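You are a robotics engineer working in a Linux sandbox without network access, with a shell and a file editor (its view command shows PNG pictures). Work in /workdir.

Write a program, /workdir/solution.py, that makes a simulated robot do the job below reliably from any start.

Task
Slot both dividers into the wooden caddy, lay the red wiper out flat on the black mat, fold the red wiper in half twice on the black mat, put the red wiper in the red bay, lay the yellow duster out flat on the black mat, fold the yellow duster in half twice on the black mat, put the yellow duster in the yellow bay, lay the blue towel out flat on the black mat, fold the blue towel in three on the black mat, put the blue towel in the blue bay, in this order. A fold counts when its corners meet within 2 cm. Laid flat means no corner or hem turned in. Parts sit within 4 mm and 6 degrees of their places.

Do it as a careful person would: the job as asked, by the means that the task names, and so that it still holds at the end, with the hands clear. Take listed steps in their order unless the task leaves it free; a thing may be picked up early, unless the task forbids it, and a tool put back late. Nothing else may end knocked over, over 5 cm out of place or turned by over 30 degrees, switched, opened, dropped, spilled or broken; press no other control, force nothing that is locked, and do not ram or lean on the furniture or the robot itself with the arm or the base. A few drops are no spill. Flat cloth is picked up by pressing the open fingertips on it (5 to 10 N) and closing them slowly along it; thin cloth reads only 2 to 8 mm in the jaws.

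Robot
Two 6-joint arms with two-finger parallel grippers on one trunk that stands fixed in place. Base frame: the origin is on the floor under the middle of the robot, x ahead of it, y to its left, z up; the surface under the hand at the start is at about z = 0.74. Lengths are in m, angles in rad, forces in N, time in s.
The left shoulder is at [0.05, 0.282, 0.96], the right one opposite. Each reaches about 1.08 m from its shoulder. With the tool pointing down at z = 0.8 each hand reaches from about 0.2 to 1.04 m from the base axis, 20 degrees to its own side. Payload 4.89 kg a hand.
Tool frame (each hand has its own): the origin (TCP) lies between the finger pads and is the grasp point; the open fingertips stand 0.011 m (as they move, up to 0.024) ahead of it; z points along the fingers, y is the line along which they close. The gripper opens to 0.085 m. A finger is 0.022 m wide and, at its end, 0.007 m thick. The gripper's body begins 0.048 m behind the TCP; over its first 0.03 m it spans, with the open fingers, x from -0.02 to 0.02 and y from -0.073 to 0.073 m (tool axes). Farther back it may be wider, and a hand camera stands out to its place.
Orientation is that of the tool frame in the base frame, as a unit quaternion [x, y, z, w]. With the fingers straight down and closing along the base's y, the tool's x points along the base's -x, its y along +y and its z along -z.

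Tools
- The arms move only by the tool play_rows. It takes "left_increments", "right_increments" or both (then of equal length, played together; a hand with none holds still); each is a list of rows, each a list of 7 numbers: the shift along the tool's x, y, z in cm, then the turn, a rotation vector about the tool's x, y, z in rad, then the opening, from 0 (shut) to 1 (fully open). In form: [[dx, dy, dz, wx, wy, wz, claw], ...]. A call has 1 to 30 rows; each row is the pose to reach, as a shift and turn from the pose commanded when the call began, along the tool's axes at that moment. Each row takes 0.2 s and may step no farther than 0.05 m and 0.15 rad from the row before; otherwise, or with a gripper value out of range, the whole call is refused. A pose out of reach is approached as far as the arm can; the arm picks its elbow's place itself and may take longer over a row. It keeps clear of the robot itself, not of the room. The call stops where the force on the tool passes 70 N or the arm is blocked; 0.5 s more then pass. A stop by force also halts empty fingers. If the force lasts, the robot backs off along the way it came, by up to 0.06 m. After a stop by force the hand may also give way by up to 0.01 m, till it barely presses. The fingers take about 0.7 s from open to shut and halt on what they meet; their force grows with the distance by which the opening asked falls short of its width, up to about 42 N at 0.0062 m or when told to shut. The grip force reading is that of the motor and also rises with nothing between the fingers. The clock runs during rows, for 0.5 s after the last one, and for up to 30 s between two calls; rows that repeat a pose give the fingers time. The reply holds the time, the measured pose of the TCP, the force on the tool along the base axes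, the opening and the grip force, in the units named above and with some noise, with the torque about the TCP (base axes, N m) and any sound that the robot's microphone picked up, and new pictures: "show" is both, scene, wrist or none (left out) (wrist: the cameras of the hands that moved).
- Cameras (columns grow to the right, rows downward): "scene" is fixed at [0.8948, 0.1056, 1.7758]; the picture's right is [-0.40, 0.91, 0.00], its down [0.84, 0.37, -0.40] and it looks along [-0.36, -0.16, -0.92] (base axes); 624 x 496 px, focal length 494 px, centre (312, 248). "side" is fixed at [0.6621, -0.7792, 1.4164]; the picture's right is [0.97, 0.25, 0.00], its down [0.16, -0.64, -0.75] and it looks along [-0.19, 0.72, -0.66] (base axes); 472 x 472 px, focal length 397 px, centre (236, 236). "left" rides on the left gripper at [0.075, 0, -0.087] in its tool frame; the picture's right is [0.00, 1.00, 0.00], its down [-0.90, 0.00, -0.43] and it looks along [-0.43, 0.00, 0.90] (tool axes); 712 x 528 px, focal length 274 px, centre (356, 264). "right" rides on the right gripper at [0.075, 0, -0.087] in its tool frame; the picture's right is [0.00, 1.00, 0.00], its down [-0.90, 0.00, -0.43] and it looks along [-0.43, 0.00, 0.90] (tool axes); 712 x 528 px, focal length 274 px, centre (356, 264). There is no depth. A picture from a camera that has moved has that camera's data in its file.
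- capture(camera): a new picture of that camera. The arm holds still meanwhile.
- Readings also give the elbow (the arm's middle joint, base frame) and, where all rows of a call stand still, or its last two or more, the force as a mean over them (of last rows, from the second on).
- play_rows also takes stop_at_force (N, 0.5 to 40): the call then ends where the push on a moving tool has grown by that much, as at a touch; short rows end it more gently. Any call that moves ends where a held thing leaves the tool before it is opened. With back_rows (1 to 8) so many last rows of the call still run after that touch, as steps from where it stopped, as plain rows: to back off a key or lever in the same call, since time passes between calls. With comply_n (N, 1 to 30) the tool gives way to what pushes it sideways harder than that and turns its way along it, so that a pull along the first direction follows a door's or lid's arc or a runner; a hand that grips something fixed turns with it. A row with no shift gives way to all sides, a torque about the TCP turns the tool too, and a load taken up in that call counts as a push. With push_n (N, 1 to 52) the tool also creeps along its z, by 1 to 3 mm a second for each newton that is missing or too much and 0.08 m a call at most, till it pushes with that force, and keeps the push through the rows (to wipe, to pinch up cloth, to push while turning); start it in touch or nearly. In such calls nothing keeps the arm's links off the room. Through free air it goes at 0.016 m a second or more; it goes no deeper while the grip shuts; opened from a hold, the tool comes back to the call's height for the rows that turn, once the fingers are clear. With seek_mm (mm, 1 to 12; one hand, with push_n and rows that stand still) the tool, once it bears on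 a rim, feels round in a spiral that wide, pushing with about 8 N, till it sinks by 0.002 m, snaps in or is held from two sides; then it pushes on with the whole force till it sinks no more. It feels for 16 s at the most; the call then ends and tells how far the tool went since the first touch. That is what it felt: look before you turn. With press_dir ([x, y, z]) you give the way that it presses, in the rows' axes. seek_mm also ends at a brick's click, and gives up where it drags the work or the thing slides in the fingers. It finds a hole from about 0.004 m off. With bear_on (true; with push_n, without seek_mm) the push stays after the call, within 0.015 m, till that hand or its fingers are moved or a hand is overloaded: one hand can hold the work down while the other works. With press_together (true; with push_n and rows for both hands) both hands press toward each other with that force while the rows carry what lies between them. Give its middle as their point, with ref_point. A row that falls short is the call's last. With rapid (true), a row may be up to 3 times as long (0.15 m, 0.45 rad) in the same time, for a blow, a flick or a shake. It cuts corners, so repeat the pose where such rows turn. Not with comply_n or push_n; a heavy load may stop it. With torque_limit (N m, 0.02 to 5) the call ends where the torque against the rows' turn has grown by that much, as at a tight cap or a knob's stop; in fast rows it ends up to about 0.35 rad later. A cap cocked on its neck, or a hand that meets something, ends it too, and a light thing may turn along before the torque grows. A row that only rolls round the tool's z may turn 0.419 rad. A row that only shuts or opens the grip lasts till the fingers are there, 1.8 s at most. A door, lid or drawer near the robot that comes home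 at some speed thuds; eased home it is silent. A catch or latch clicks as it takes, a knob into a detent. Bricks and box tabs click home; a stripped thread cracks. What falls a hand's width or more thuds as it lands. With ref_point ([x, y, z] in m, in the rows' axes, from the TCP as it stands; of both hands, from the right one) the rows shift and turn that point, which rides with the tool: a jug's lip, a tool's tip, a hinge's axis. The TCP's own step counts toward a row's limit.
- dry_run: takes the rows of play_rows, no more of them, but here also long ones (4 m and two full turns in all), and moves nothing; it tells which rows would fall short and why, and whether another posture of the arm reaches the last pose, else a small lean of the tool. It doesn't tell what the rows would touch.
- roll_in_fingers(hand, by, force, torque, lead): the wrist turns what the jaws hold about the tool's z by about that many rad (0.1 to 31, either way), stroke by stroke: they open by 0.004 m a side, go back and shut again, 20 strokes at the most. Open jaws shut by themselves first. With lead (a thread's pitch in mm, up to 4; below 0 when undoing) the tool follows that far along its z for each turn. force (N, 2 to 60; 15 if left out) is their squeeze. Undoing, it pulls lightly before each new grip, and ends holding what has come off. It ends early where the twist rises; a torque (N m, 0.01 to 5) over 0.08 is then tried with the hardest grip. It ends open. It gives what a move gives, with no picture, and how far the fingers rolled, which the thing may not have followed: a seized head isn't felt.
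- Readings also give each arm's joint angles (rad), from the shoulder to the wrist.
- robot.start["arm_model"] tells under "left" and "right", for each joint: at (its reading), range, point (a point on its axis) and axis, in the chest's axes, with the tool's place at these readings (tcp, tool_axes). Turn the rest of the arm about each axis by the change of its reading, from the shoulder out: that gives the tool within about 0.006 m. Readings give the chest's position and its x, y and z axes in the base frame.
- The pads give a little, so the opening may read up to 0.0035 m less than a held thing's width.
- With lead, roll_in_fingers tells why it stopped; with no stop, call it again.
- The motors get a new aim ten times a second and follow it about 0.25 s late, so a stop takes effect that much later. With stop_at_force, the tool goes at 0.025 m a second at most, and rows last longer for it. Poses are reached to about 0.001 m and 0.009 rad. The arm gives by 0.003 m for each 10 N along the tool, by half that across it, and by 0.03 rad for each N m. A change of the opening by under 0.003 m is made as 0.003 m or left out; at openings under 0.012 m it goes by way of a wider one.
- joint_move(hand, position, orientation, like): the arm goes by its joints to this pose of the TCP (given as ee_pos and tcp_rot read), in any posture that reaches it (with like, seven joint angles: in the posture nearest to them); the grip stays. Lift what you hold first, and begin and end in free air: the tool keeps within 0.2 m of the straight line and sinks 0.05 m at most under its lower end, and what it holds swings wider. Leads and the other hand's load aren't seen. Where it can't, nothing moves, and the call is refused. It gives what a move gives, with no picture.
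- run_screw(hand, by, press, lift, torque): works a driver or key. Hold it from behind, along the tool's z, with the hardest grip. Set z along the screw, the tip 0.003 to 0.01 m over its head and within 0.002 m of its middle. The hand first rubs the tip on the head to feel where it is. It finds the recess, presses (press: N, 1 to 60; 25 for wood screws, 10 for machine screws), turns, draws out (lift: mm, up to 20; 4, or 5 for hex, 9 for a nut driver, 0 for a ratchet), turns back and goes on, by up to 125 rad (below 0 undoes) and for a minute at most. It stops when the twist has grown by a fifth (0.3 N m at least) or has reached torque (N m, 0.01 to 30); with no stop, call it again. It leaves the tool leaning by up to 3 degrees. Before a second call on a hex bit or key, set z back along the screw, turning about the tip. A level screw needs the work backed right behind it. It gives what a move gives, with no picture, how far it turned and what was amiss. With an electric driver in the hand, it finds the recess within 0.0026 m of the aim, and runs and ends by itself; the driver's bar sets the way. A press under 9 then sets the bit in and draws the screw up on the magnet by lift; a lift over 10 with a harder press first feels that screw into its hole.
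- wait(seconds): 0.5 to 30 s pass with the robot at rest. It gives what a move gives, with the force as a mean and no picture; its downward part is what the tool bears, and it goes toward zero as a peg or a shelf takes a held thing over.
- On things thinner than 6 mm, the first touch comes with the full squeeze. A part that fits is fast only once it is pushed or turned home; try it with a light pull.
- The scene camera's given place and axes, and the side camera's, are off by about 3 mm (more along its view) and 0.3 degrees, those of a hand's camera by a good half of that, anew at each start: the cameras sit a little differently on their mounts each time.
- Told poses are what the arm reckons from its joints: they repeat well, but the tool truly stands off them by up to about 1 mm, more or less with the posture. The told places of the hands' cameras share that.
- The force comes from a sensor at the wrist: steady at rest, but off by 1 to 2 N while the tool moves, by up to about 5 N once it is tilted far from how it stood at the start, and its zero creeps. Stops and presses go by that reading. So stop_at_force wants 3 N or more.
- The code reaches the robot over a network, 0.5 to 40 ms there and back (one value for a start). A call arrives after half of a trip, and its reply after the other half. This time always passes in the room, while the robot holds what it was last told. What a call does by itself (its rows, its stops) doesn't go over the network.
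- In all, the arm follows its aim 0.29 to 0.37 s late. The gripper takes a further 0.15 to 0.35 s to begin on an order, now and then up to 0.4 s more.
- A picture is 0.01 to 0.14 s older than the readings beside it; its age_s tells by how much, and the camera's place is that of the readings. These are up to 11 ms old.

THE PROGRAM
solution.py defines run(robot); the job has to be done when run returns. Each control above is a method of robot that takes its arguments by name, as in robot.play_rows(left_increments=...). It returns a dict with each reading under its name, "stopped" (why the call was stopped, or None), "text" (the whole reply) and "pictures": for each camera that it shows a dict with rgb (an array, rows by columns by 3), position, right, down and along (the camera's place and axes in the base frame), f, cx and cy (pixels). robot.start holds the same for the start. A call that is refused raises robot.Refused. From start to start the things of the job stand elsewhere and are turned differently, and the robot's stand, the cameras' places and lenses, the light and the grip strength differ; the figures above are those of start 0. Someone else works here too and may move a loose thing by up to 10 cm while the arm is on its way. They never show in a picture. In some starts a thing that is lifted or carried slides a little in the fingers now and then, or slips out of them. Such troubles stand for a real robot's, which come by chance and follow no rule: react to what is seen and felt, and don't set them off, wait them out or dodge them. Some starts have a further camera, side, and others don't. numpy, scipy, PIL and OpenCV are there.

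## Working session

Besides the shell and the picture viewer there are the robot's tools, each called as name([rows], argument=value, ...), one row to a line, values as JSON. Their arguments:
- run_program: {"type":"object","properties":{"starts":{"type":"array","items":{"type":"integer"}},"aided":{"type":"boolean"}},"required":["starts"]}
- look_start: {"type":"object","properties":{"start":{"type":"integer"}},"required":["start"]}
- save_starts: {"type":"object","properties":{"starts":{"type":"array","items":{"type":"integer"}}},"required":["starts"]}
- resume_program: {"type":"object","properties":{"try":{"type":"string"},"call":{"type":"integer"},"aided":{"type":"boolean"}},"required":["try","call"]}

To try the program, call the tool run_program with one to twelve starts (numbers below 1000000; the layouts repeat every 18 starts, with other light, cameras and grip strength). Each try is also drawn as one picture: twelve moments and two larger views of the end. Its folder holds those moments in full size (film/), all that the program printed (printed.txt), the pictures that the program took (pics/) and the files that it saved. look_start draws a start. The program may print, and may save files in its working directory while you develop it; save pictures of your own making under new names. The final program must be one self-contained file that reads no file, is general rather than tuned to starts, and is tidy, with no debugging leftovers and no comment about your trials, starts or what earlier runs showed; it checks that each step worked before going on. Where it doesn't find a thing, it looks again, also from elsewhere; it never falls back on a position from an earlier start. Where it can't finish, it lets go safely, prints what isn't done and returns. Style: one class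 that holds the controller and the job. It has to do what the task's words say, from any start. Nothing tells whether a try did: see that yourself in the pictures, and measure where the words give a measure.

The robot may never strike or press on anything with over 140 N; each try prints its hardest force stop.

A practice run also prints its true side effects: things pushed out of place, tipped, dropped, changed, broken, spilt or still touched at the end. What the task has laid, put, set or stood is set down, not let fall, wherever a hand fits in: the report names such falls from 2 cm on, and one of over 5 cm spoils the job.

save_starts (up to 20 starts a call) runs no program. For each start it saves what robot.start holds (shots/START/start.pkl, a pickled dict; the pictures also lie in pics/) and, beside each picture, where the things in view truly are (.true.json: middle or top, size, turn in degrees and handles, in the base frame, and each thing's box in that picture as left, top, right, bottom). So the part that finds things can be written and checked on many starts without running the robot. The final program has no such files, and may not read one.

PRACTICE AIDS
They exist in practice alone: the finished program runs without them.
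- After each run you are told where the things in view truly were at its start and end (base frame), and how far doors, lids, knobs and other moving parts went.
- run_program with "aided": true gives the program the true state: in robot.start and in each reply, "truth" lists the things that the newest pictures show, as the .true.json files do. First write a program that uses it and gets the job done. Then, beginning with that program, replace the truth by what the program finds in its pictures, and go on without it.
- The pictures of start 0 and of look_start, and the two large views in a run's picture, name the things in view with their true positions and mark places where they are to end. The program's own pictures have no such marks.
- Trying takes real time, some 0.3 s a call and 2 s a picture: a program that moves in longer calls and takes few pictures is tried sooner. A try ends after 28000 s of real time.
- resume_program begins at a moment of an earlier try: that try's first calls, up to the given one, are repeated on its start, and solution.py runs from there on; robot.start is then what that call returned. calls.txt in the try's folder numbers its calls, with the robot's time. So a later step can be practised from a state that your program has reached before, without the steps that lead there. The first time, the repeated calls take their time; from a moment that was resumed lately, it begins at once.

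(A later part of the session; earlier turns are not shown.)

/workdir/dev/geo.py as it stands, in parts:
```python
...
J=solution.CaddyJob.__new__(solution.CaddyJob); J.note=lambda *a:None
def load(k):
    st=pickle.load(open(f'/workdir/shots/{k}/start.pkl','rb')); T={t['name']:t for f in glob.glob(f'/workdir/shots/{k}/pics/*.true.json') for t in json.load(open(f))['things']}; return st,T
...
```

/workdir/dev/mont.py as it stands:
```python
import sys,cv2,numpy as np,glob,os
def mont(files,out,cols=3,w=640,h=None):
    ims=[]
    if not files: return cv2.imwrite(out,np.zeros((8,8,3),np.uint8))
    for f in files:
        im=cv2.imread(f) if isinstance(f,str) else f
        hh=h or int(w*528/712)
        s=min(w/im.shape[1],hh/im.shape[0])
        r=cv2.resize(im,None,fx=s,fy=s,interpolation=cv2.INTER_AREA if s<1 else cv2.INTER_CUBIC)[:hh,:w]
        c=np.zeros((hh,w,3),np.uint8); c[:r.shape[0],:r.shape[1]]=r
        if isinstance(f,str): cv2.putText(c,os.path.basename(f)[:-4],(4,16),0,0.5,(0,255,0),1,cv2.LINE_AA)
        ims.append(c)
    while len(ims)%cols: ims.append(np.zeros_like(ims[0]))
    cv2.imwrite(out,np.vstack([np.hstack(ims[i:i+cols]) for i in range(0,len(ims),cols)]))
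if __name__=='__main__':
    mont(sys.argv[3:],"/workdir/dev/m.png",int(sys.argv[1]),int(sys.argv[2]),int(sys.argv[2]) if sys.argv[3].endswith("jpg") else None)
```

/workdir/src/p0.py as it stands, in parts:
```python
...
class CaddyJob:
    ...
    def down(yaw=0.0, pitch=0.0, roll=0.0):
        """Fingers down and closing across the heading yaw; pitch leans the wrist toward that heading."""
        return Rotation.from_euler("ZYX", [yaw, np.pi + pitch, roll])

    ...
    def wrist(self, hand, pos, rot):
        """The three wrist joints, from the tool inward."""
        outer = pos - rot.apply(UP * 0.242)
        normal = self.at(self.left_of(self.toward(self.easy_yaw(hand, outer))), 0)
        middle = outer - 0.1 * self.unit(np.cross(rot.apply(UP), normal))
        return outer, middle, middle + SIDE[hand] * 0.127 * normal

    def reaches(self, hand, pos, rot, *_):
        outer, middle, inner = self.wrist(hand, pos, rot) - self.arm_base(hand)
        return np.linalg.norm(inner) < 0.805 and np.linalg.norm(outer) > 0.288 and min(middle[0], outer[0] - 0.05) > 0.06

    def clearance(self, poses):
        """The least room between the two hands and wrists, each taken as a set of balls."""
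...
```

```bash
cd /workdir
cat dev/sum.py dev/all.py dev/folds.py dev/last.sh; python3 dev/sum.py 066; python3 dev/folds.py 066; ls runs | tail -20; ls runs/066_start0 | head -30
```

```text
import sys,glob
for r in sorted(glob.glob('/workdir/runs/'+sys.argv[1]+'*'),key=lambda r:int(r.split('start')[1])):
    out=[]
    for l in open(r+'/log.txt'):
        l=l.rstrip()
        if l.startswith('  * SEE'): out.append(' '.join(w for w in l.split()[3:] if w[0]!='A' or '%' not in l))
        elif l.startswith('  * ACT'): out.append('|'+l[8:])
        elif l.startswith(('  * TROUBLE','  * RES')): out.append('['+l[4:130].replace('RES ','')+']')
        elif not l.startswith(('#',' ','Traceback')): out.append(l[:150])
    print(r.split('start')[1]+':',' '.join(out))
import sys,glob,re
sys.path.insert(0,'/workdir/dev')
from mont import mont
# all.py run cols width kinds [lo hi]
lo,hi=(int(sys.argv[5]),int(sys.argv[6])) if len(sys.argv)>6 else (0,99999)
N=lambda f:int(re.search(r'(\d+)[a-z]?\.jpg',f).group(1))
fs=[f for r in sorted(glob.glob('/workdir/runs/'+sys.argv[1]),key=lambda r:int(r.split('start')[1])) for f in sorted(glob.glob(r+'/['+sys.argv[4]+'][0-9]*.jpg'),key=N) if lo<=N(f)<=hi]
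mont(fs,'/workdir/dev/m.png',int(sys.argv[2]),int(sys.argv[3]),int(sys.argv[3]))
import sys,glob
for r in sorted(glob.glob('/workdir/runs/'+sys.argv[1]+'*'),key=lambda r:int(r.split('start')[1])):
    print(r.split('start')[1]+':',' | '.join(l[9:].strip() for l in open(r+'/log.txt') if l.startswith('  * FOLD')))
cd /workdir; date +%T; R=$(ls runs | grep '^[0-9]' | cut -c1-3 | sort -u | tail -$1); for n in $R; do echo $n $(python3 dev/folds.py $n | sed "s/.*${5:-^^}//") $(python3 dev/sum.py $n | grep -o '[A-Za-z]*Error.*'); done
python3 - "$2" "$3" "${4:-0}" $R <<'P'
import sys,glob
sys.path.insert(0,'/workdir/dev')
from mont import mont
mont([f for n in sys.argv[4:] for f in sorted(glob.glob(f'/workdir/runs/{n}*/f[0-9]*.jpg'))[int(sys.argv[3]):]],'/workdir/dev/m.png',int(sys.argv[1]),int(sys.argv[2]),int(sys.argv[2]))
P
0: 22% |S o4.4 |Lo200 [2 [-25, -71, 3]] n2.8 d188 F2 |Lo270 [0 [5, -1, -1]] n1.6 d271 F2 |Sh186 [3 [-5, -5, -4]] n1.6 d168 F5 y120 94% [124]
1: 26% |S o2.0 |Sh263 [1 [11, 41, 20]] n0.0 |Sh248 [1 [-1, 28, 13]] n2.0 d256 F2 y-0 47% |S o2.0 |Sh236 [1 [-17, 20, 8]] n2.3 d210 F2 y150 37% |S o2.0 |Sh205 [1 [-5, 9, -7]] n2.3 d172 F2 y-150 31% |S o2.0 |Lo250 [0 [3, -20, -3]] n1.6 d284 F2 |Sh238 [3 [14, 9, 3]] n2.3 d203 F2 y150 43% |S o2.0 |Sh213 [1 [-8, 9, -3]] [329] AssertionError 
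2: 27% |S o3.7 |Lo276 [1 [-8, -9, -3]] n1.7 d294 F2 |Sh220 [0 [35, -11, -17]] n0.0 |Sh231 [2 [9, 8, 28]] n0.0 |Lo333 [3 [22, -3, -4]] n1.7 d331 F2 |Sh191 [0 [-10, -4, 5]] n0.0 |Sh197 [2 [32, 19, -63]] [TROUBLE no second corner of the cloth could be taken] n0.0 ! 22% |S o2.7 |Lo256 [2 [4, -9, -2]] n1.7 d270 F2 |Sh194 [3 [-6, -31, -23]] n3.7 d180 F0 y60 50% |S o3.1 |Sh194 [1 [-5, -13, -10]] n0.0 |Sh204 [1 [3, 30, 2]] n0.0 |Lo312 [0 [9, 7, -1]] n1.7 d340 F3 |Sh225 [1 [1, -8, 2]] n2.0 d198 F2 y-120 49% |S o3.7 |Lo226 [2 [-2, -3, -6]] n1.7 d192 F2 |Sh222 [1 [-4, 0, 1]] n2.0 d216 F3 y-60 94% [479] 98% 99% RuntimeError: a pose is out of reach 
3: 32% |S o2.1 |Sh239 [3 [-7, -8, -1]] n1.8 d204 F2 y-120 47% |S o9.1 |Sh226 [2 [7, 14, -2]] n2.1 d202 F1 y150 61% |P o3.2/3.8 d148 F1 57% |S o2.4 |Lo273 [1 [-1, -1, 1]] n1.0 |Lo276 [1 [-5, 0, 2]] n1.0 |Lo276 [1 [3, 1, 2]] n1.8 d273 F2 |Sh212 [2 [19, 12, -7]] n2.1 d197 F1 |Sh200 [3 [12, 8, -23]] n1.8 d166 F5 y-150 81% |P [309] AssertionError 
4: 22% |S o2.9 |Lo290 [2 [25, -15, -4]] n1.6 d286 F2 |Sh192 [3 [-5, 0, 0]] n1.9 d167 F5 y-150 84% |P o2.9/2.9 d184 F2 86% |P o2.9/2.6 d174 F2 85% |P o2.9/3.2 d179 F2 86% |P [190] AssertionError 
5: 21% |S o2.1 |Sh239 [1 [-16, 25, -1]] n0.0 |Sh209 [3 [71, 26, 18]] n1.7 d211 F2 y30 73% |S o1.7 |Sh225 [2 [46, 47, -17]] n1.7 d212 F1 y-120 73% |P o2.1/2.3 d184 F3 92% |P o2.1/2.1 d184 F3 95% |P [215] AssertionError 
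6: 25% |S o4.8 |Lo264 [2 [2, -2, -5]] n1.6 d284 F2 |Sh205 [1 [36, 6, -22]] n2.4 d241 F1 y61 78% |P o2.9/3.2 d161 F2 81% |P o2.4/3.2 d169 F2 93% [140]
7: 23% |S o2.4 |Lo255 [0 [1, -9, 0]] n0.0 |Lo256 [0 [4, -7, 1]] n1.6 d235 F3 |Sh227 [1 [2, -18, 3]] n1.6 d197 F2 y150 77% |P o2.0/2.0 d171 F2 83% |P o2.0/2.4 d157 F2 86% |P o2.4/2.4 d172 F2 93% [199] 96%
8: 24% |S o2.9 |Lo245 [0 [6, -8, -2]] n1.5 d258 F2 |Sh210 [3 [0, 2, -4]] n2.9 d181 F2 y121 43% |S o2.4 |Sh229 [3 [4, 3, 0]] n1.5 d199 F2 y30 92% |P o2.9/2.0 d172 F3 97% [167]
9: 23% |S o1.6 |Sh242 [1 [36, 59, 16]] n2.0 d214 F1 y180 84% |S o2.0 |Sh221 [3 [4, 8, -6]] n1.6 d194 F2 y-60 74% |P o2.0/2.4 d158 F3 93% [146] 96%
10: 25% |S o2.9 |Lo256 [3 [30, -35, 34]] n2.4 d236 F2 |Lo261 [2 [0, 32, 20]] n2.4 d246 F3 |Sh245 [3 [54, 33, -9]] n2.4 d228 F3 y89 76% |P o7.2/2.9 d174 F3 96% [148] 99% 99%
11: 29% |S o1.9 |Sh226 [1 [-3, 8, 2]] n1.5 d199 F1 y-150 92% |P o1.9/1.5 d171 F2 96% [84] 99%
0: hem s242 b2 a87 | hem s243 b17 a85 | f1 o2.4/2.8 d157 F2 01:8,7 32:-4,-10 h18 | str 01:11,-1 32:-2,-9 h21 | air 1,7 -2,0 -7,3 9,-11 | down -1,7 -10,-3 2,2 10,-5 =20 h31 | f2 o3.2/2.8 -2,8 -12,-2 4,-1 10,-6 =22 h25 | up 1,10 -6,-2 -5,1 10,-9 | hopA o8.4 0,9 -14,-3 2,5 14,-10 =29 h45 | up 10,-2 2,-12 -6,10 -6,4 | hopB o9.6 -1,8 -19,-10 7,4 12,-2 =32 h29 | up 5,4 16,-16 -13,8 -8,3 | hopC o5.2 1,8 -28,-5 12,1 14,-4 =43 h30
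1: 
2: hem s248 b4 a93 | hem s240 b5 a94 | f1 o2.7/2.7 d158 F3 01:4,-10 32:2,10 h14 | str 01:42,-111 32:-8,-80 h35
3: 
4: 
5: 
6: hem s253 b4 a72 | hem s249 b3 a73 | f1 o2.9/2.9 d146 F1 03:2,6 12:-22,25 h19 | str 03:8,-7 12:-13,30 h19 | air 4,-4 -30,-4 12,5 14,3 | down -12,7 -20,-6 16,2 16,-4 =38 h27 | f2 o3.2/4.0 -13,7 -21,-6 17,2 16,-4 =39 h26 | up -5,1 -21,-4 9,5 17,-2 | hopA o6.7 -34,4 -8,2 21,2 20,-7 =55 h31 | up -1,-12 4,-5 2,12 -6,7 | hopB o10.8 -46,-8 -7,7 25,7 28,-5 =74 h43 | up 0,-2 5,-7 1,7 -5,2 | hopC o6.7 -46,-1 -6,7 26,4 26,-9 =72 h43
7: hem s184 b2 a81 | hem s183 b2 a83 | hem s183 b2 a82 | hem s183 b2 a85 | f1 o2.8/8.0 d134 F3 01:-24,23 32:-28,38 h35 | str 01:-37,14 32:-28,38 h36 | air 1,-30 -9,-12 26,12 -19,29 | down 14,-26 5,-12 0,20 -20,16 =54 h33 | f2 o2.8/2.4 13,-24 6,-13 -1,20 -17,16 =51 h34 | up -16,-4 -18,-4 18,7 16,0 | hopB o8.0 18,-15 5,-1 -2,15 -22,2 =43 h42 | up -16,8 -16,-1 8,8 24,-15 | hopC o4.8 21,1 11,-3 2,5 -33,-4 =55 h44 | up 6,-7 -16,-5 17,13 -6,0 | hopA o8.4 15,-5 11,-5 8,21 -35,-12 =56 h40
8: hem s252 b12 a104 | hem s253 b6 a112 | f1 o2.9/2.0 d145 F0 01:9,-7 32:-11,-5 h20 | str 01:7,-3 32:-7,-8 h21 | air -4,3 15,-11 -1,6 -9,1 | down -12,3 -8,-15 10,10 10,2 =31 h27 | f2 o5.5/2.9 -14,4 -2,-14 8,8 8,1 =25 h34 | up 6,0 16,5 0,1 -22,-6 | hopC o6.8 -8,0 -8,-13 12,9 5,3 =35 h32 | up -10,4 9,-11 6,15 -4,-8 | hopA o7.3 -19,4 -32,-12 21,13 31,-4 =64 h51 | up -9,-6 -7,-6 13,1 3,11 | hopB o11.2 -29,-6 -31,-26 29,16 32,16 =75 h35
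9: hem s247 b3 a76 | hem s246 b3 a76 | f1 o2.0/2.8 d140 F0 03:9,4 12:-8,15 h15 | str 03:3,3 12:-8,16 h14 | air 10,4 9,-8 -17,0 -2,4 | down 11,3 11,-13 -27,5 4,4 =42 h30 | f2 o3.2/9.2 12,4 12,-12 -26,4 4,4 =42 h20 | up 30,1 28,-16 30,20 -89,-4 | hopA o10.0 68,-32 -31,-10 -51,28 13,14 =133 h45 | up 03:-54,-31 12:-114,-42 | hopB o5.2 62,-37 -21,-17 -54,36 14,19 =138 h40 | up -4,0 -7,-13 76,19 -65,-5 | hopC o8.4 58,-8 -24,-25 -49,-6 14,39 =107 h67
10: hem s238 b4 a83 | hem s241 b5 a82 | f1 o2.9/2.4 d132 F3 03:-5,4 12:3,-62 h29 | str 03:-3,-27 12:4,-63 h26 | air -5,11 -22,25 25,-22 3,-14 | down 15,18 -26,38 -2,-37 13,-18 =80 h32 | f2 o8.8/2.9 14,20 -26,38 -2,-39 14,-19 =81 h28 | up -7,11 33,-6 -5,-2 -20,-3 | hopB o8.3 17,15 -27,20 -5,-22 15,-12 =53 h32 | up -11,11 25,-9 3,-1 -17,-2 | hopC o6.4 20,12 -46,-10 3,5 22,-8 =70 h38 | up 0,17 -14,-34 8,6 6,10 | hopA o10.9 24,18 -40,-30 10,6 6,7 =80 h33
11: hem s250 b3 a91 | hem s247 b4 a93 | f1 o2.5/2.5 d145 F2 03:12,-11 12:-12,33 h22 | str 03:7,2 12:-9,19 h18 | air -9,31 -28,13 17,-24 20,-19 | down -10,44 -26,24 32,-30 4,-36 =85 h29 | f2 o9.6/2.5 -10,44 -24,22 32,-31 2,-36 =86 h27 | up 01:-114,34 32:-11,51 | hopC o1.9 03:17,101 12:-33,41 h44 | up 8,52 -20,-41 22,-2 -10,-10 | hopA o5.3 12,66 -2,-46 -3,-10 -6,-10 =115 h47 | up 14,30 -3,-13 10,-16 -22,0 | hopB o4.0 -2,71 -11,-47 30,-42 -18,17 =119 h37
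066_start10
066_start11
066_start2
066_start3
066_start4
066_start5
066_start6
066_start7
066_start8
066_start9
067_start0
068_start0
069_start0
070_start0
071_start0
072_start0
073_start0
074_start0
075_start5
076_start5
c003_left.pkl
c005_left.pkl
c006_scene.pkl
c008_left.pkl
c014_right.pkl
c016_right.pkl
c018_right.pkl
c020_right.pkl
c022_right.pkl
c024_right.pkl
c026_right.pkl
c029_right.pkl
c036_left.pkl
c038_left.pkl
c040_left.pkl
c042_left.pkl
c044_left.pkl
c046_left.pkl
c048_left.pkl
c051_left.pkl
c058_right.pkl
c060_right.pkl
c062_right.pkl
c064_right.pkl
c066_right.pkl
c068_right.pkl
c070_right.pkl
c073_right.pkl
c084_left.pkl
c094_right.pkl
```

```bash
cd /workdir && python3 - <<'E'
import pickle,glob
f=sorted(glob.glob('runs/066_start0/c*scene.pkl'))[-1]
d=pickle.load(open(f,'rb'))
for t in d['truth']: print(t)
E
```

```text
{'name': 'long divider', 'centre': [0.747, -0.226, 0.772], 'size': [0.372, 0.006, 0.048], 'yaw': -93.0, 'tilt': 0, 'foot_top_z': [0.748, 0.796]}
{'name': 'short divider', 'centre': [0.707, -0.224, 0.772], 'size': [0.163, 0.006, 0.048], 'yaw': -93.0, 'tilt': 0, 'foot_top_z': [0.748, 0.796]}
{'name': 'red wiper', 'centre': [0.407, 0.127, 0.755], 'corners': [[0.35, 0.179, 0.748], [0.362, 0.061, 0.753], [0.473, 0.079, 0.773], [0.464, 0.19, 0.757]], 'top_z': 0.774, 'own_corners': [[0.453, 0.197, 0.745], [0.424, 0.184, 0.745], [0.464, 0.19, 0.757], [0.466, 0.185, 0.754]], 'lies_open': 0.22}
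{'name': 'black mat', 'top': [0.412, 0.125, 0.744], 'size': [0.33, 0.33], 'yaw': -90.0}
{'name': 'red bay', 'top': [0.372, -0.155, 0.746], 'size': [0.162, 0.178], 'yaw': -90.0}
{'name': 'yellow duster', 'centre': [0.84, 0.041, 0.757], 'corners': [[0.777, -0.064, 0.741], [0.849, -0.085, 0.754], [0.856, 0.148, 0.744], [0.823, 0.154, 0.744]], 'top_z': 0.784, 'own_corners': [[0.856, 0.148, 0.744], [0.843, 0.069, 0.741], [0.777, -0.064, 0.741], [0.908, 0.047, 0.741]], 'lies_open': 0.27}
{'name': 'yellow bay', 'top': [0.562, -0.155, 0.746], 'size': [0.162, 0.178], 'yaw': -90.0}
{'name': 'blue towel', 'centre': [0.606, 0.414, 0.757], 'corners': [[0.5, 0.364, 0.741], [0.626, 0.324, 0.741], [0.682, 0.466, 0.743], [0.655, 0.506, 0.751]], 'top_z': 0.789, 'own_corners': [[0.647, 0.501, 0.741], [0.653, 0.398, 0.741], [0.601, 0.326, 0.741], [0.5, 0.364, 0.741]], 'lies_open': 0.27}
{'name': 'blue bay', 'top': [0.467, -0.31, 0.746], 'size': [0.13, 0.368], 'yaw': -90.0}
{'name': 'red scrap tray', 'centre': [0.627, 0.565, 0.756], 'size': [0.11, 0.13, 0.032], 'yaw': -90.0, 'tilt': 0, 'foot_top_z': [0.74, 0.772]}
{'name': 'blue impeller', 'centre': [0.577, 0.69, 0.758], 'size': [0.054, 0.049, 0.036], 'yaw': -78.0, 'tilt': 0, 'foot_top_z': [0.74, 0.776]}
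{'name': 'wooden caddy', 'centre': [0.467, -0.225, 0.762], 'size': [0.324, 0.394, 0.044], 'yaw': -90.0, 'tilt': 0, 'foot_top_z': [0.74, 0.784]}
{'name': 'cracked impeller', 'centre': [0.687, 0.69, 0.758], 'size': [0.054, 0.049, 0.036], 'yaw': -90.0, 'tilt': 0, 'foot_top_z': [0.74, 0.776]}
```

```bash
cd /workdir && python3 - <<'E'
import sys,glob,cv2
sys.path.insert(0,'dev')
from mont import mont
fs=[]
for k in (4,5,6,7,9,10,11,8):
    for f in sorted(glob.glob(f'runs/066_start{k}/v*.jpg'))[1:5]:
        im=cv2.imread(f); top=im[15:50,0:400].copy(); im=im[130:530,130:530].copy(); im[:35]=top
        g=f'/tmp/{k}_{f[-8:]}'; cv2.imwrite(g,im); fs.append(g)
mont(fs[:24],'dev/m.png',6,320,320)
E
```

```text
(no output)
```

View /workdir/dev/m.png

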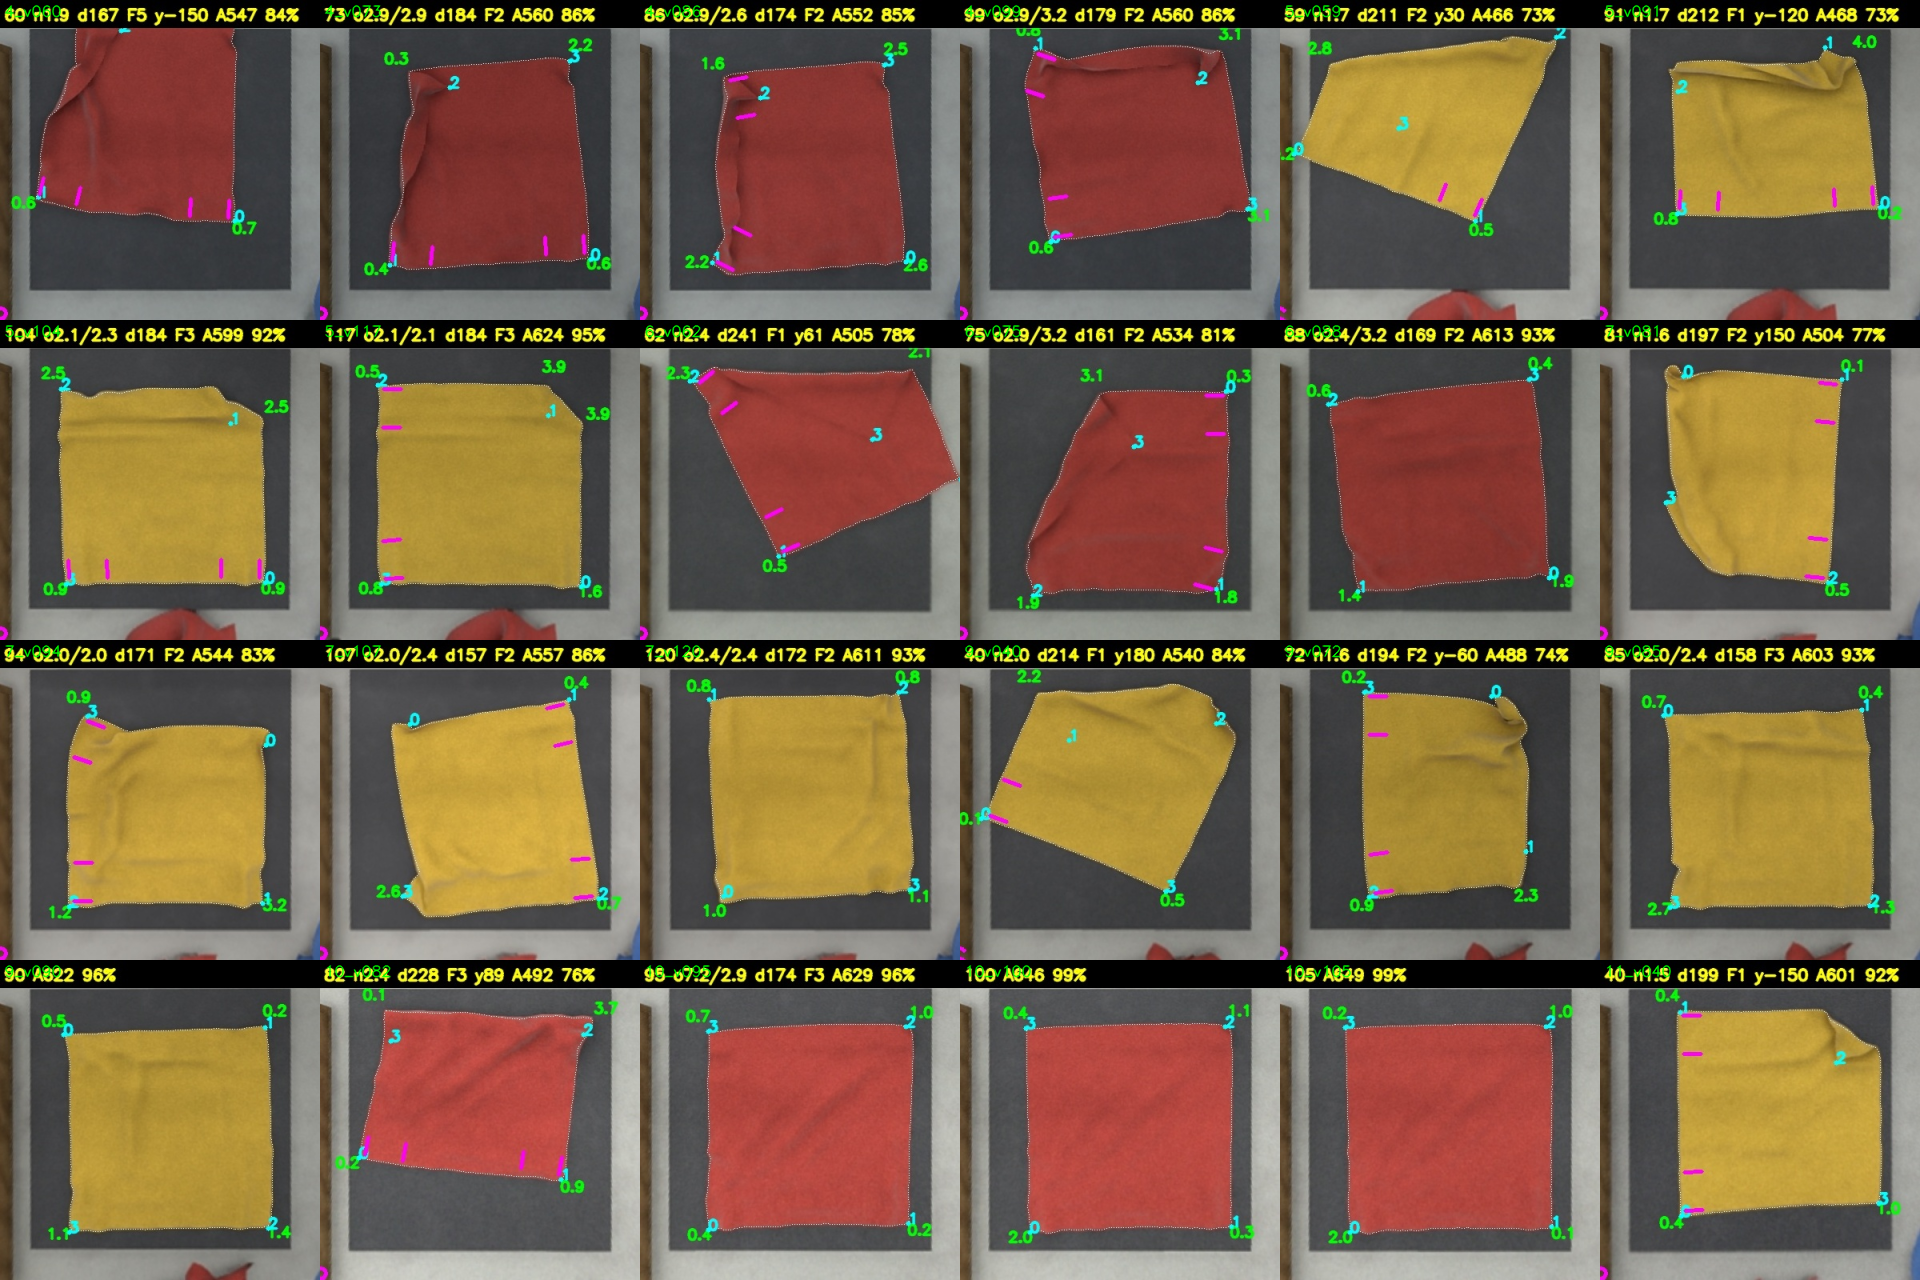

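```bash
cd /workdir && for n in 069 070 071 072 073 074 075 076; do echo $n $(python3 dev/folds.py $n); done; sh dev/last.sh 3 7 275 >/dev/null
```

```text
069 0: f1 01:11,-1 32:-2,-9 h21 | crease 01:10,-1 32:-2,-9 h10 | hem 01:10,-2 32:-2,-6 h11 | hem 01:10,-3 32:-2,-5 h12 | air -4,-4 -8,-1 -10,-7 20,13 | down o3.2/2.8 2,-6 2,0 -18,-16 14,24 =53 h36 | f2 3,-6 1,-1 -17,-17 14,23 =53 h21
070 0: f1 01:11,-1 32:-2,-9 h21 | p g40 F13 [19, 24, 21, 14] 01:8,3 32:-8,-17 h21 | r 01:8,2 32:-7,-19 h18 | p g40 F6 [22, 20, 18, 10] 01:8,1 32:-18,-28 h21 | r 01:8,0 32:-17,-29 h20 | p g80 F8 [34, 33, 33, 36] 01:8,-1 32:-14,-25 h32 | r 01:7,-2 32:-21,-27 h22 | p g40 F6 [2, 2, 18, 3] 01:8,-1 32:-29,-41 h21 | r 01:8,-2 32:-26,-42 h24
071 0: f1 01:11,-1 32:-2,-9 h21 | hem 01:9,-3 32:-2,-5 h12 | air o4.8/4.8 4,-2 -2,6 -4,-5 2,2 | down 5,-2 3,5 -10,-6 2,2 =21 h44 | f2 6,-2 3,5 -10,-6 2,2 =21 h22 | up o6.4 -10,6 -14,10 18,-8 4,-8 | hopc 6,3 2,5 -10,-7 2,-2 =37 h35
072 0: f1 01:11,-1 32:-2,-9 h21 | hem 01:10,-3 32:-2,-5 h12
073 0: f1 01:11,-1 32:-2,-9 h21 | hem 01:9,-3 32:-2,-5 h12 | air o3.6/3.6 -5,-10 -9,-8 -4,0 19,18 | down -4,-11 -5,-8 -11,-4 20,22 =41 h24 | f2 -4,-10 -6,-8 -10,-4 20,22 =39 h18 | air o6.8 -6,-4 -11,-5 -3,-9 21,18 | down -3,-2 -6,-4 0,-6 8,12 =24 h20 | hop1 -2,-2 -5,-4 0,-6 8,13 =24 h19
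074 0: f1 01:11,-1 32:-2,-9 h21 | hem 01:9,-3 32:-2,-5 h12 | air o4.0/3.6 4,0 -2,4 -4,-5 4,2 | down 4,-2 2,4 -8,-4 1,2 =18 h34 | f2 4,-2 2,4 -8,-4 2,2 =19 h21 | air o2.8 -7,2 -15,3 5,-8 18,4 | down -7,1 -9,5 3,-7 13,2 =22 h24 | hop1 -7,1 -9,5 2,-7 13,1 =22 h24
075 5: air o8.8/8.8 d237 F3 01:-167,-1 32:-165,9 | hem s236 b7 a98 e6 | low 01:-61,-1 32:-53,9 | hem s238 b63 a58 e46
076 5: air o9.2/2.1 d235 F2 01:-167,-1 32:-167,9 | hem s237 b0 a141 e2 | low 01:-62,-1 32:-54,8 | hem s239 b0 a141 e2 | down 01:-51,-5 32:-35,-2 h22 | f1 01:-23,-5 32:-8,-1 h16 | hem 01:-22,-3 32:-7,-2 h13 | air o3.2/3.2 -1,11 3,-8 -1,-7 -1,5 | down -17,-2 6,-1 5,-1 6,5 =25 h34 | f2 -17,-3 6,-1 5,-1 6,5 =25 h28 | air o2.1 4,1 22,-1 -8,0 -18,1 | down -3,-4 22,0 -4,4 -14,0 =36 h23 | hop1 -3,-4 22,1 -4,3 -14,0 =36 h19
```

View /workdir/dev/m.png

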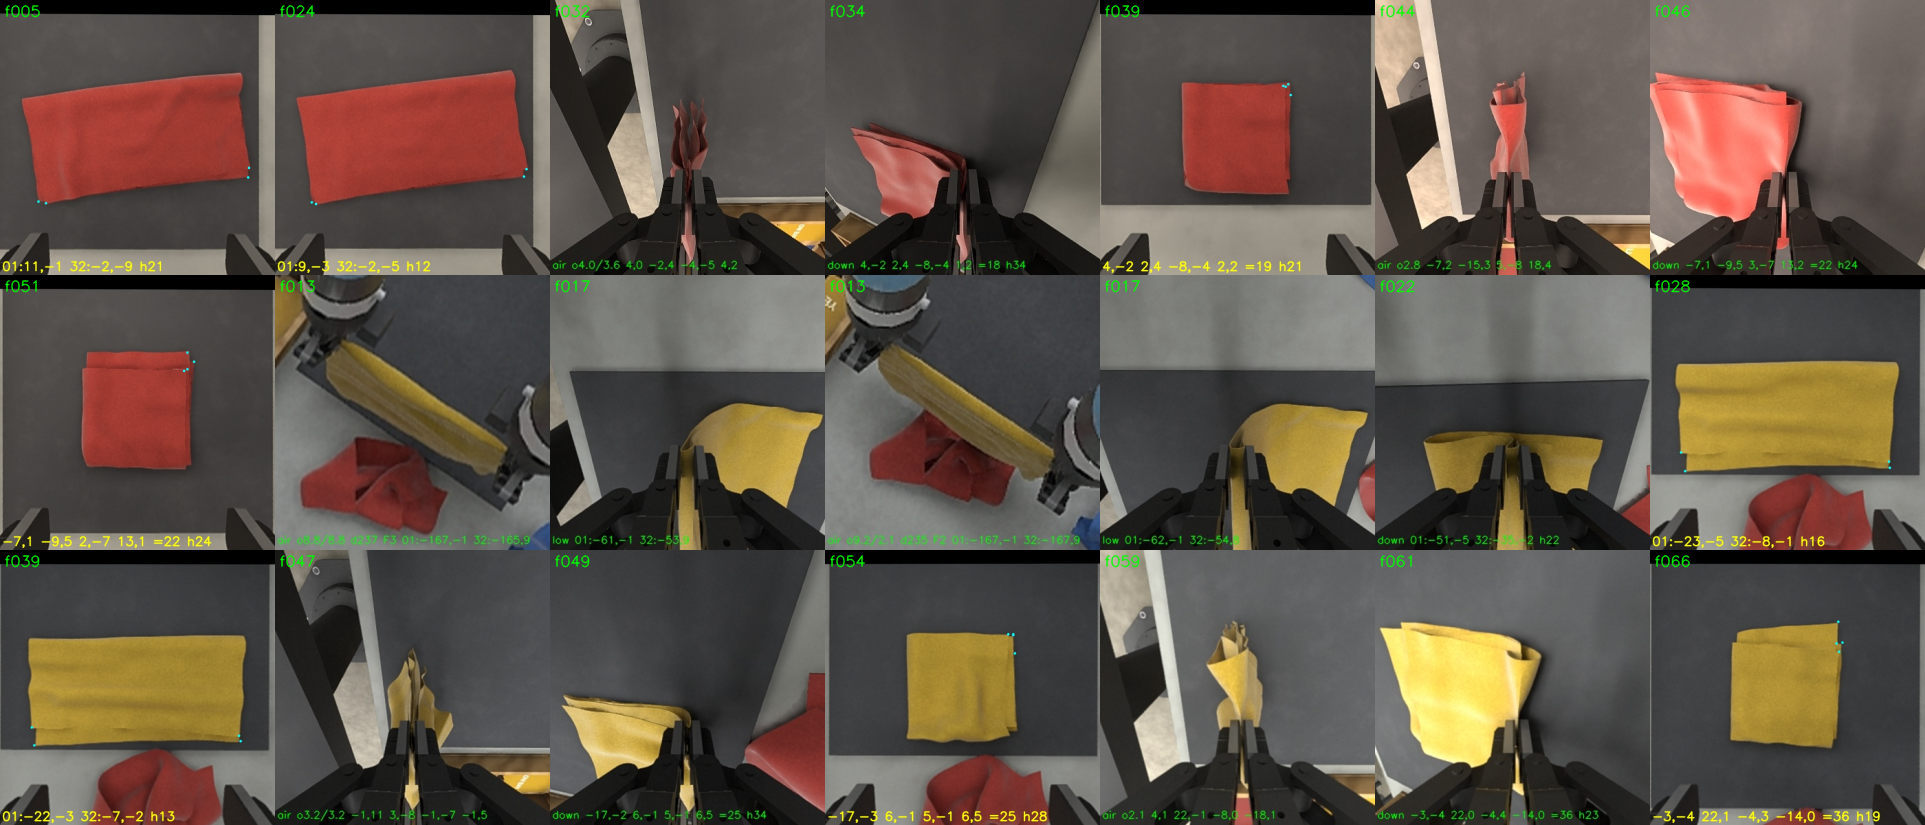

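```bash
cd /workdir && cat dev/geo.py src/fake.py; python3 dev/folds.py 030 | grep '^11'; grep FLAT runs/030_start11/log.txt | tail -2; ls runs/030_start3 | grep -v pkl; python3 dev/sum.py 030 | cut -c1-420; grep -il slid runs/030*/*.txt
```

```text
import pickle,json,sys,cv2,glob,warnings,numpy as np
warnings.simplefilter('ignore')
sys.path.insert(0,'/workdir'); import solution
J=solution.CaddyJob.__new__(solution.CaddyJob); J.note=lambda *a:None
def load(k):
    st=pickle.load(open(f'/workdir/shots/{k}/start.pkl','rb')); T={t['name']:t for f in glob.glob(f'/workdir/shots/{k}/pics/*.true.json') for t in json.load(open(f))['things']}; return st,T
def lp(f):
    d=pickle.load(open(f,'rb')); p=d['pic']; p['rgb']=cv2.imdecode(p['rgb'],1); return p,{t['name']:t for t in d['truth'] or []}
# offline smoke test: kinematic fake robot that returns stored pictures
import sys,pickle,glob,os,random,numpy as np,cv2
from scipy.spatial.transform import Rotation as R
sys.path.insert(0,'/workdir'); os.makedirs('/tmp/f',exist_ok=True); os.chdir('/tmp/f')
import solution, json
class F:
    class Refused(Exception): pass
    def __init__(s,k,files):
        s.start=pickle.load(open(f'/workdir/shots/{k}/start.pkl','rb')); s.start['truth']=json.load(open(f'/workdir/shots/{k}/pics/000_scene.true.json'))['things']; s.st=dict(s.start); s.st.pop('pictures'); s.files=files; s.i=0; s.k=k
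    def play_rows(s,**kw):
        for h in('left','right'):
            rows=kw.get(h+'_increments')
            if not rows: continue
            assert 1<=len(rows)<=30; a=np.vstack([np.zeros(7),rows]); m=3 if kw.get('rapid') else 1
            assert np.linalg.norm(np.diff(a[:,:3],axis=0),axis=1).max()<=5*m+1e-6, 'step'
            rs=R.from_rotvec(a[:,3:6]); assert (rs[:-1].inv()*rs[1:]).magnitude().max()<=0.15*m,'turn'
            assert a[:,6].min()>=0 and a[:,6].max()<=1
            r=R.from_quat(s.st[h+'_tcp_rot']); s.st[h+'_ee_pos']=np.round(s.st[h+'_ee_pos']+r.apply(a[-1,:3])/100,4).tolist(); s.st[h+'_tcp_rot']=(r*rs[-1]).as_quat().tolist(); s.st[h+'_opening']=max(0.002,a[-1,6]*0.085); n=len(rows)
        s.st['clock']+=0.5+0.2*n; s.st['stopped']=None; s.st['text']=''
        return dict(s.st)
    def capture(s,camera):
        h=camera if camera!='scene' else 'left'; r=R.from_quat(s.st[h+'_tcp_rot']); lev=r.apply([0,0,1])[2]>-0.5
        fs=[f for f in s.files if os.path.exists(f.rsplit('/c',1)[0]+'/'+'vh'[int(lev)]+f.rsplit('/c',1)[1].split('_')[0]+'.jpg')]; d=pickle.load(open(fs[0 if lev else s.i%len(fs)],'rb')); s.i+=not lev; p=d['pic']; p['rgb']=cv2.imdecode(p['rgb'],1)
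        if lev:
            o='left' if h=='right' else 'right'; p.update(position=s.st[h+'_ee_pos']+r.apply([.075,0,-.087]),right=r.apply([0,1,0]),down=r.apply([-.9,0,-.43]),along=r.apply([-.43,0,.9])); p['rgb'][:]=200
            P=s.st[o+'_ee_pos']+R.from_quat(s.st[o+'_tcp_rot']).apply([[0,0,0],[.06,0,.24],[0,.02,.34],[-.03,.05,.25]]); cv2.fillConvexPoly(p['rgb'],cv2.convexHull(solution.CaddyJob.project(p,P).astype(np.int32)),[(200,40,40),(200,160,20),(40,80,160)][s.k%3])
        return {'pictures':{camera:p},'truth':d['truth']}
for run in sys.argv[1:]:
    solution.run(F(int(run.split('start')[1])%18,sorted(glob.glob(f'/workdir/runs/{run}/c*.pkl'))))
    L=open('log.txt').read().split('\n'); print(run,'; '.join(l[4:60] for l in L if l.startswith(('  * ACT','  * TROUBLE')))[:400]); print('\n'.join(l for l in L if l and not l.startswith(('#','  * ')))[-700:])
11: blue 0.05 | pinched -122,128 -118,-128 123,-123 118,123 h32 | down -44,128 -40,-126 45,-122 39,121 h22 | f3 o2.5/2.5 -44,128 -39,-127 45,-123 38,122 h14 | air 90,-20 18,77 -158,-27 50,-29 | bay o2.5 85,-11 43,76 -181,-29 52,-36 h31
  * FLAT [0.2731, 0.2673, 0.2788, 0.2317] [0.0286, 0.01, 0.0063, 0.0069] 0.0207 0.067
  * FLAT [0.2783, 0.2506, 0.2732, 0.257] [0.0039, 0.0038, 0.0074, 0.0054] 0.0078 0.0697
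calls.txt
film
film.png
log.txt
pics
printed.txt
solution.py
0: RuntimeError: the caddy has moved 
1: RuntimeError: stopped in row 4 (right hand): the held thing left the tool; the commanded pose is now the measured one 
2: [R0.2/-0.0] [P0.4/-0.0] [[0, -16, 8] 54] [R0.2/0.0] [P0.0/0.0] [[1, 70, 8] 99] 27% |S o2.4 |Lo259 [2 [7, -10, -9]] n1.7 d285 F2 |Sh227 [3 [34, 25, 34]] n0.0 |Sh222 [1 [-1, -19, -2]] n6.5 d189 F2 y126 44% |S o2.4 |Sh217 [1 [16, 9, 12]] n3.1 d190 F2 y90 52% |P o2.4/3.1 d185 F2 53% |S o2.7 |Sh209 [1 [9, 15, 0]] n2.4 d171 F3 y180 76% |S o2.4 |Sh208 [3 [-11, -20, -13]] n2.7 d175 F3 y-60 43% |S o3.7 |Sh206 [1 [74, 11, -
3: RuntimeError: stopped in row 9 (right hand): the held thing left the tool; the commanded pose is now the measured one 
4: RuntimeError: stopped in row 4 (right hand): the held thing left the tool; the commanded pose is now the measured one 
5: [R2.0/1.0] [R0.7/0.0] [P0.5/-0.0] [[1, -16, 8] 64] [R1.3/-0.0] [P0.7/-0.0] [[0, 70, 8] 111] 21% |S o2.1 |Sh248 [1 [-8, -20, -6]] n1.7 d229 F2 y-150 91% |P o2.3/2.1 d172 F2 95% [196]
6: [R0.1/0.0] [P0.7/-0.0] [[1, -16, 8] 54] RuntimeError: the divider is not to be found standing 
7: [R1.3/-1.7] [R1.5/0.9] [R3.3/-1.6] [R0.5/-0.0] [P0.5/-0.0] [[0, -16, 8] 72] [R1.9/-0.9] [R1.3/0.0] [P0.7/1.2] [R4.2/0.9] [R!1.8/1.2] [R3.7/1.0] [R!1.2/-1.2] [R!0.3/0.0] [R!1.6/0.0] [R2.6/1.8] [R2.8/1.2] [R!0.9/-0.0] [R1.3/-0.0] [P!0.5/-0.0] [R!0.2/0.0] [R!0.6/0.0] [R2.5/-1.4] [R3.6/-2.1] RuntimeError: the divider does not go in 
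8: [R-0.1/-0.0] [P0.7/-0.0] [[0, -16, 8] 55] [R1.3/-1.8] [R0.5/-1.4] [R1.6/-0.0] [P!0.7/-0.0] [R-0.3/1.3] [R0.2/1.1] [R-0.5/-0.0] [P0.6/0.0] [[0, 70, 8] 134] 24% |S o3.3 |Lo243 [0 [8, -4, -4]] n1.5 d238 F1 |Sh236 [1 [6, 20, 0]] n2.4 d197 F3 y179 97% |P o2.4/3.3 d161 F2 94% |P o2.0/3.3 d176 F1 95% [274]
9: [R0.2/-1.1] [R!0.0/0.0] [R3.6/-1.1] [R1.7/1.5] [R1.6/0.0] [P1.4/0.0] [R0.8/-1.0] [R1.4/-1.3] [R0.1/-0.0] [P-0.1/0.0] [R0.1/-0.0] [P0.5/-0.0] [R0.6/-0.0] [P1.4/-0.9] [R0.8/-0.8] [R0.5/-0.0] [P0.5/-0.0] [R0.9/-0.9] [R0.6/-0.0] [P0.8/-0.8] [R1.4/-0.0] [P0.5/-0.0] [R0.5/-0.0] [P0.4/-0.0] RuntimeError: the divider does not go in 
10: [R-0.1/-0.0] [P!0.4/-1.3] [R1.9/-1.5] [R1.1/-0.0] [P3.5/-2.3] [R3.0/1.9] [R1.6/-0.0] [P3.1/-2.6] [R!0.2/-0.0] [R!4.4/1.7] [R!-0.4/1.1] [R!1.7/-1.3] [R1.0/0.0] [P!1.7/-0.0] [R2.2/-1.0] [R0.3/0.0] [P3.9/2.2] [R0.5/0.0] [P-0.1/-0.0] [[1, -16, 8] 120] [R0.0/0.0] [P-0.3/-0.9] [R1.6/-1.0] [R!0.6/1.0] [R!-0.2/1.6] [R!0.5/2.2] [R!0.1/-1.1] [R!-0.4/0.0] [R!-0.3/-0.0] [R!-0.5/-0.0] [R!0.3/0.0] [R!0.0/-0.0] [R!1.0/-0.0] [R!
11: [R1.5/-2.3] [R!1.6/1.9] [R0.6/0.0] [P-0.1/-0.0] [[0, -16, 8] 68] [R0.4/-0.0] [P1.0/-0.0] [[0, 69, 8] 117] 27% |S o2.5 |Sh212 [2 [1, -25, -14]] n1.9 d172 F2 y-180 72% |S o2.5 |Sh253 [0 [63, 56, 12]] n0.0 |Sh241 [2 [0, 24, -8]] n1.5 d206 F3 y-30 93% |P o2.8/2.8 d173 F2 95% [275] 97%
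```

```bash
cd /workdir && cat > /tmp/t.py <<'E'
import sys; sys.path.insert(0,'dev')
from geo import *
import numpy as np
from scipy.spatial.transform import Rotation
UP=np.array([0,0,1.])
def pose(h,xy,z,roll):
    s={'left':1,'right':-1}[h]
    rot=Rotation.from_rotvec([0,roll,0])*J.down(-s*np.pi/2,-0.25)
    return np.array([xy[0],xy[1]+s*0.05,0.744+z])-rot.apply(UP*0.024),rot
for mat in [(.362,-.025),(.362,.025),(.412,.025),(.412,.175),(.462,.025),(.512,.025)]:
  for name,dx in (('red',-.04),('yel',.15)):
    wall=np.array(mat)+[dx-.089,-.28]; out=[]
    for a,z,r in ((-.02,.17,.5),(-.02,.13,.5),(.02,.105,.5),(.07,.06,.4),(.11,.02,.2),(.135,.01,.1),(.135,.12,.1)):
        P={h:pose(h,wall+[a,0],z,r) for h in ('left','right')}
        out.append(''.join('+' if J.reaches(h,*p) else '-' for h,p in P.items())+'%d'%(J.clearance(P)*1000))
    P={h:pose(h,wall+[-.02,0],.13,.5) for h in ('left','right')}
    print(mat,name,out,[np.round(J.wrist(h,*p),2).tolist() for h,p in P.items()] if name=='red' and mat[0]<.4 else '')
E
python3 /tmp/t.py
```

```text
(0.362, -0.025) red ['++33', '++33', '++33', '++33', '++33', '++33', '++33'] [[[0.34, -0.19, 1.1], [0.28, -0.11, 1.11], [0.38, -0.03, 1.11]], [[0.34, -0.42, 1.1], [0.26, -0.38, 1.15], [0.2, -0.49, 1.15]]]
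(0.362, -0.025) yel ['++33', '++33', '++33', '++33', '++33', '++33', '++33'] 
(0.362, 0.025) red ['++33', '++33', '++33', '++33', '++33', '++33', '++33'] [[[0.34, -0.14, 1.1], [0.28, -0.06, 1.11], [0.38, 0.02, 1.11]], [[0.34, -0.37, 1.1], [0.25, -0.35, 1.15], [0.22, -0.47, 1.15]]]
(0.362, 0.025) yel ['++33', '++33', '++33', '++33', '++33', '++33', '++33'] 
(0.412, 0.025) red ['++33', '++33', '++33', '++33', '++33', '++33', '++33'] 
(0.412, 0.025) yel ['++33', '++33', '++33', '++33', '++33', '++33', '++33'] 
(0.412, 0.175) red ['++33', '++33', '++33', '++33', '++33', '++33', '++33'] 
(0.412, 0.175) yel ['++33', '++33', '++33', '++33', '++33', '++33', '++33'] 
(0.462, 0.025) red ['++33', '++33', '++33', '++33', '++33', '++33', '++33'] 
(0.462, 0.025) yel ['++33', '++33', '++33', '++33', '++33', '++33', '++33'] 
(0.512, 0.025) red ['++33', '++33', '++33', '++33', '++33', '++33', '++33'] 
(0.512, 0.025) yel ['++33', '++33', '++33', '++33', '++33', '++33', '++33'] 
```

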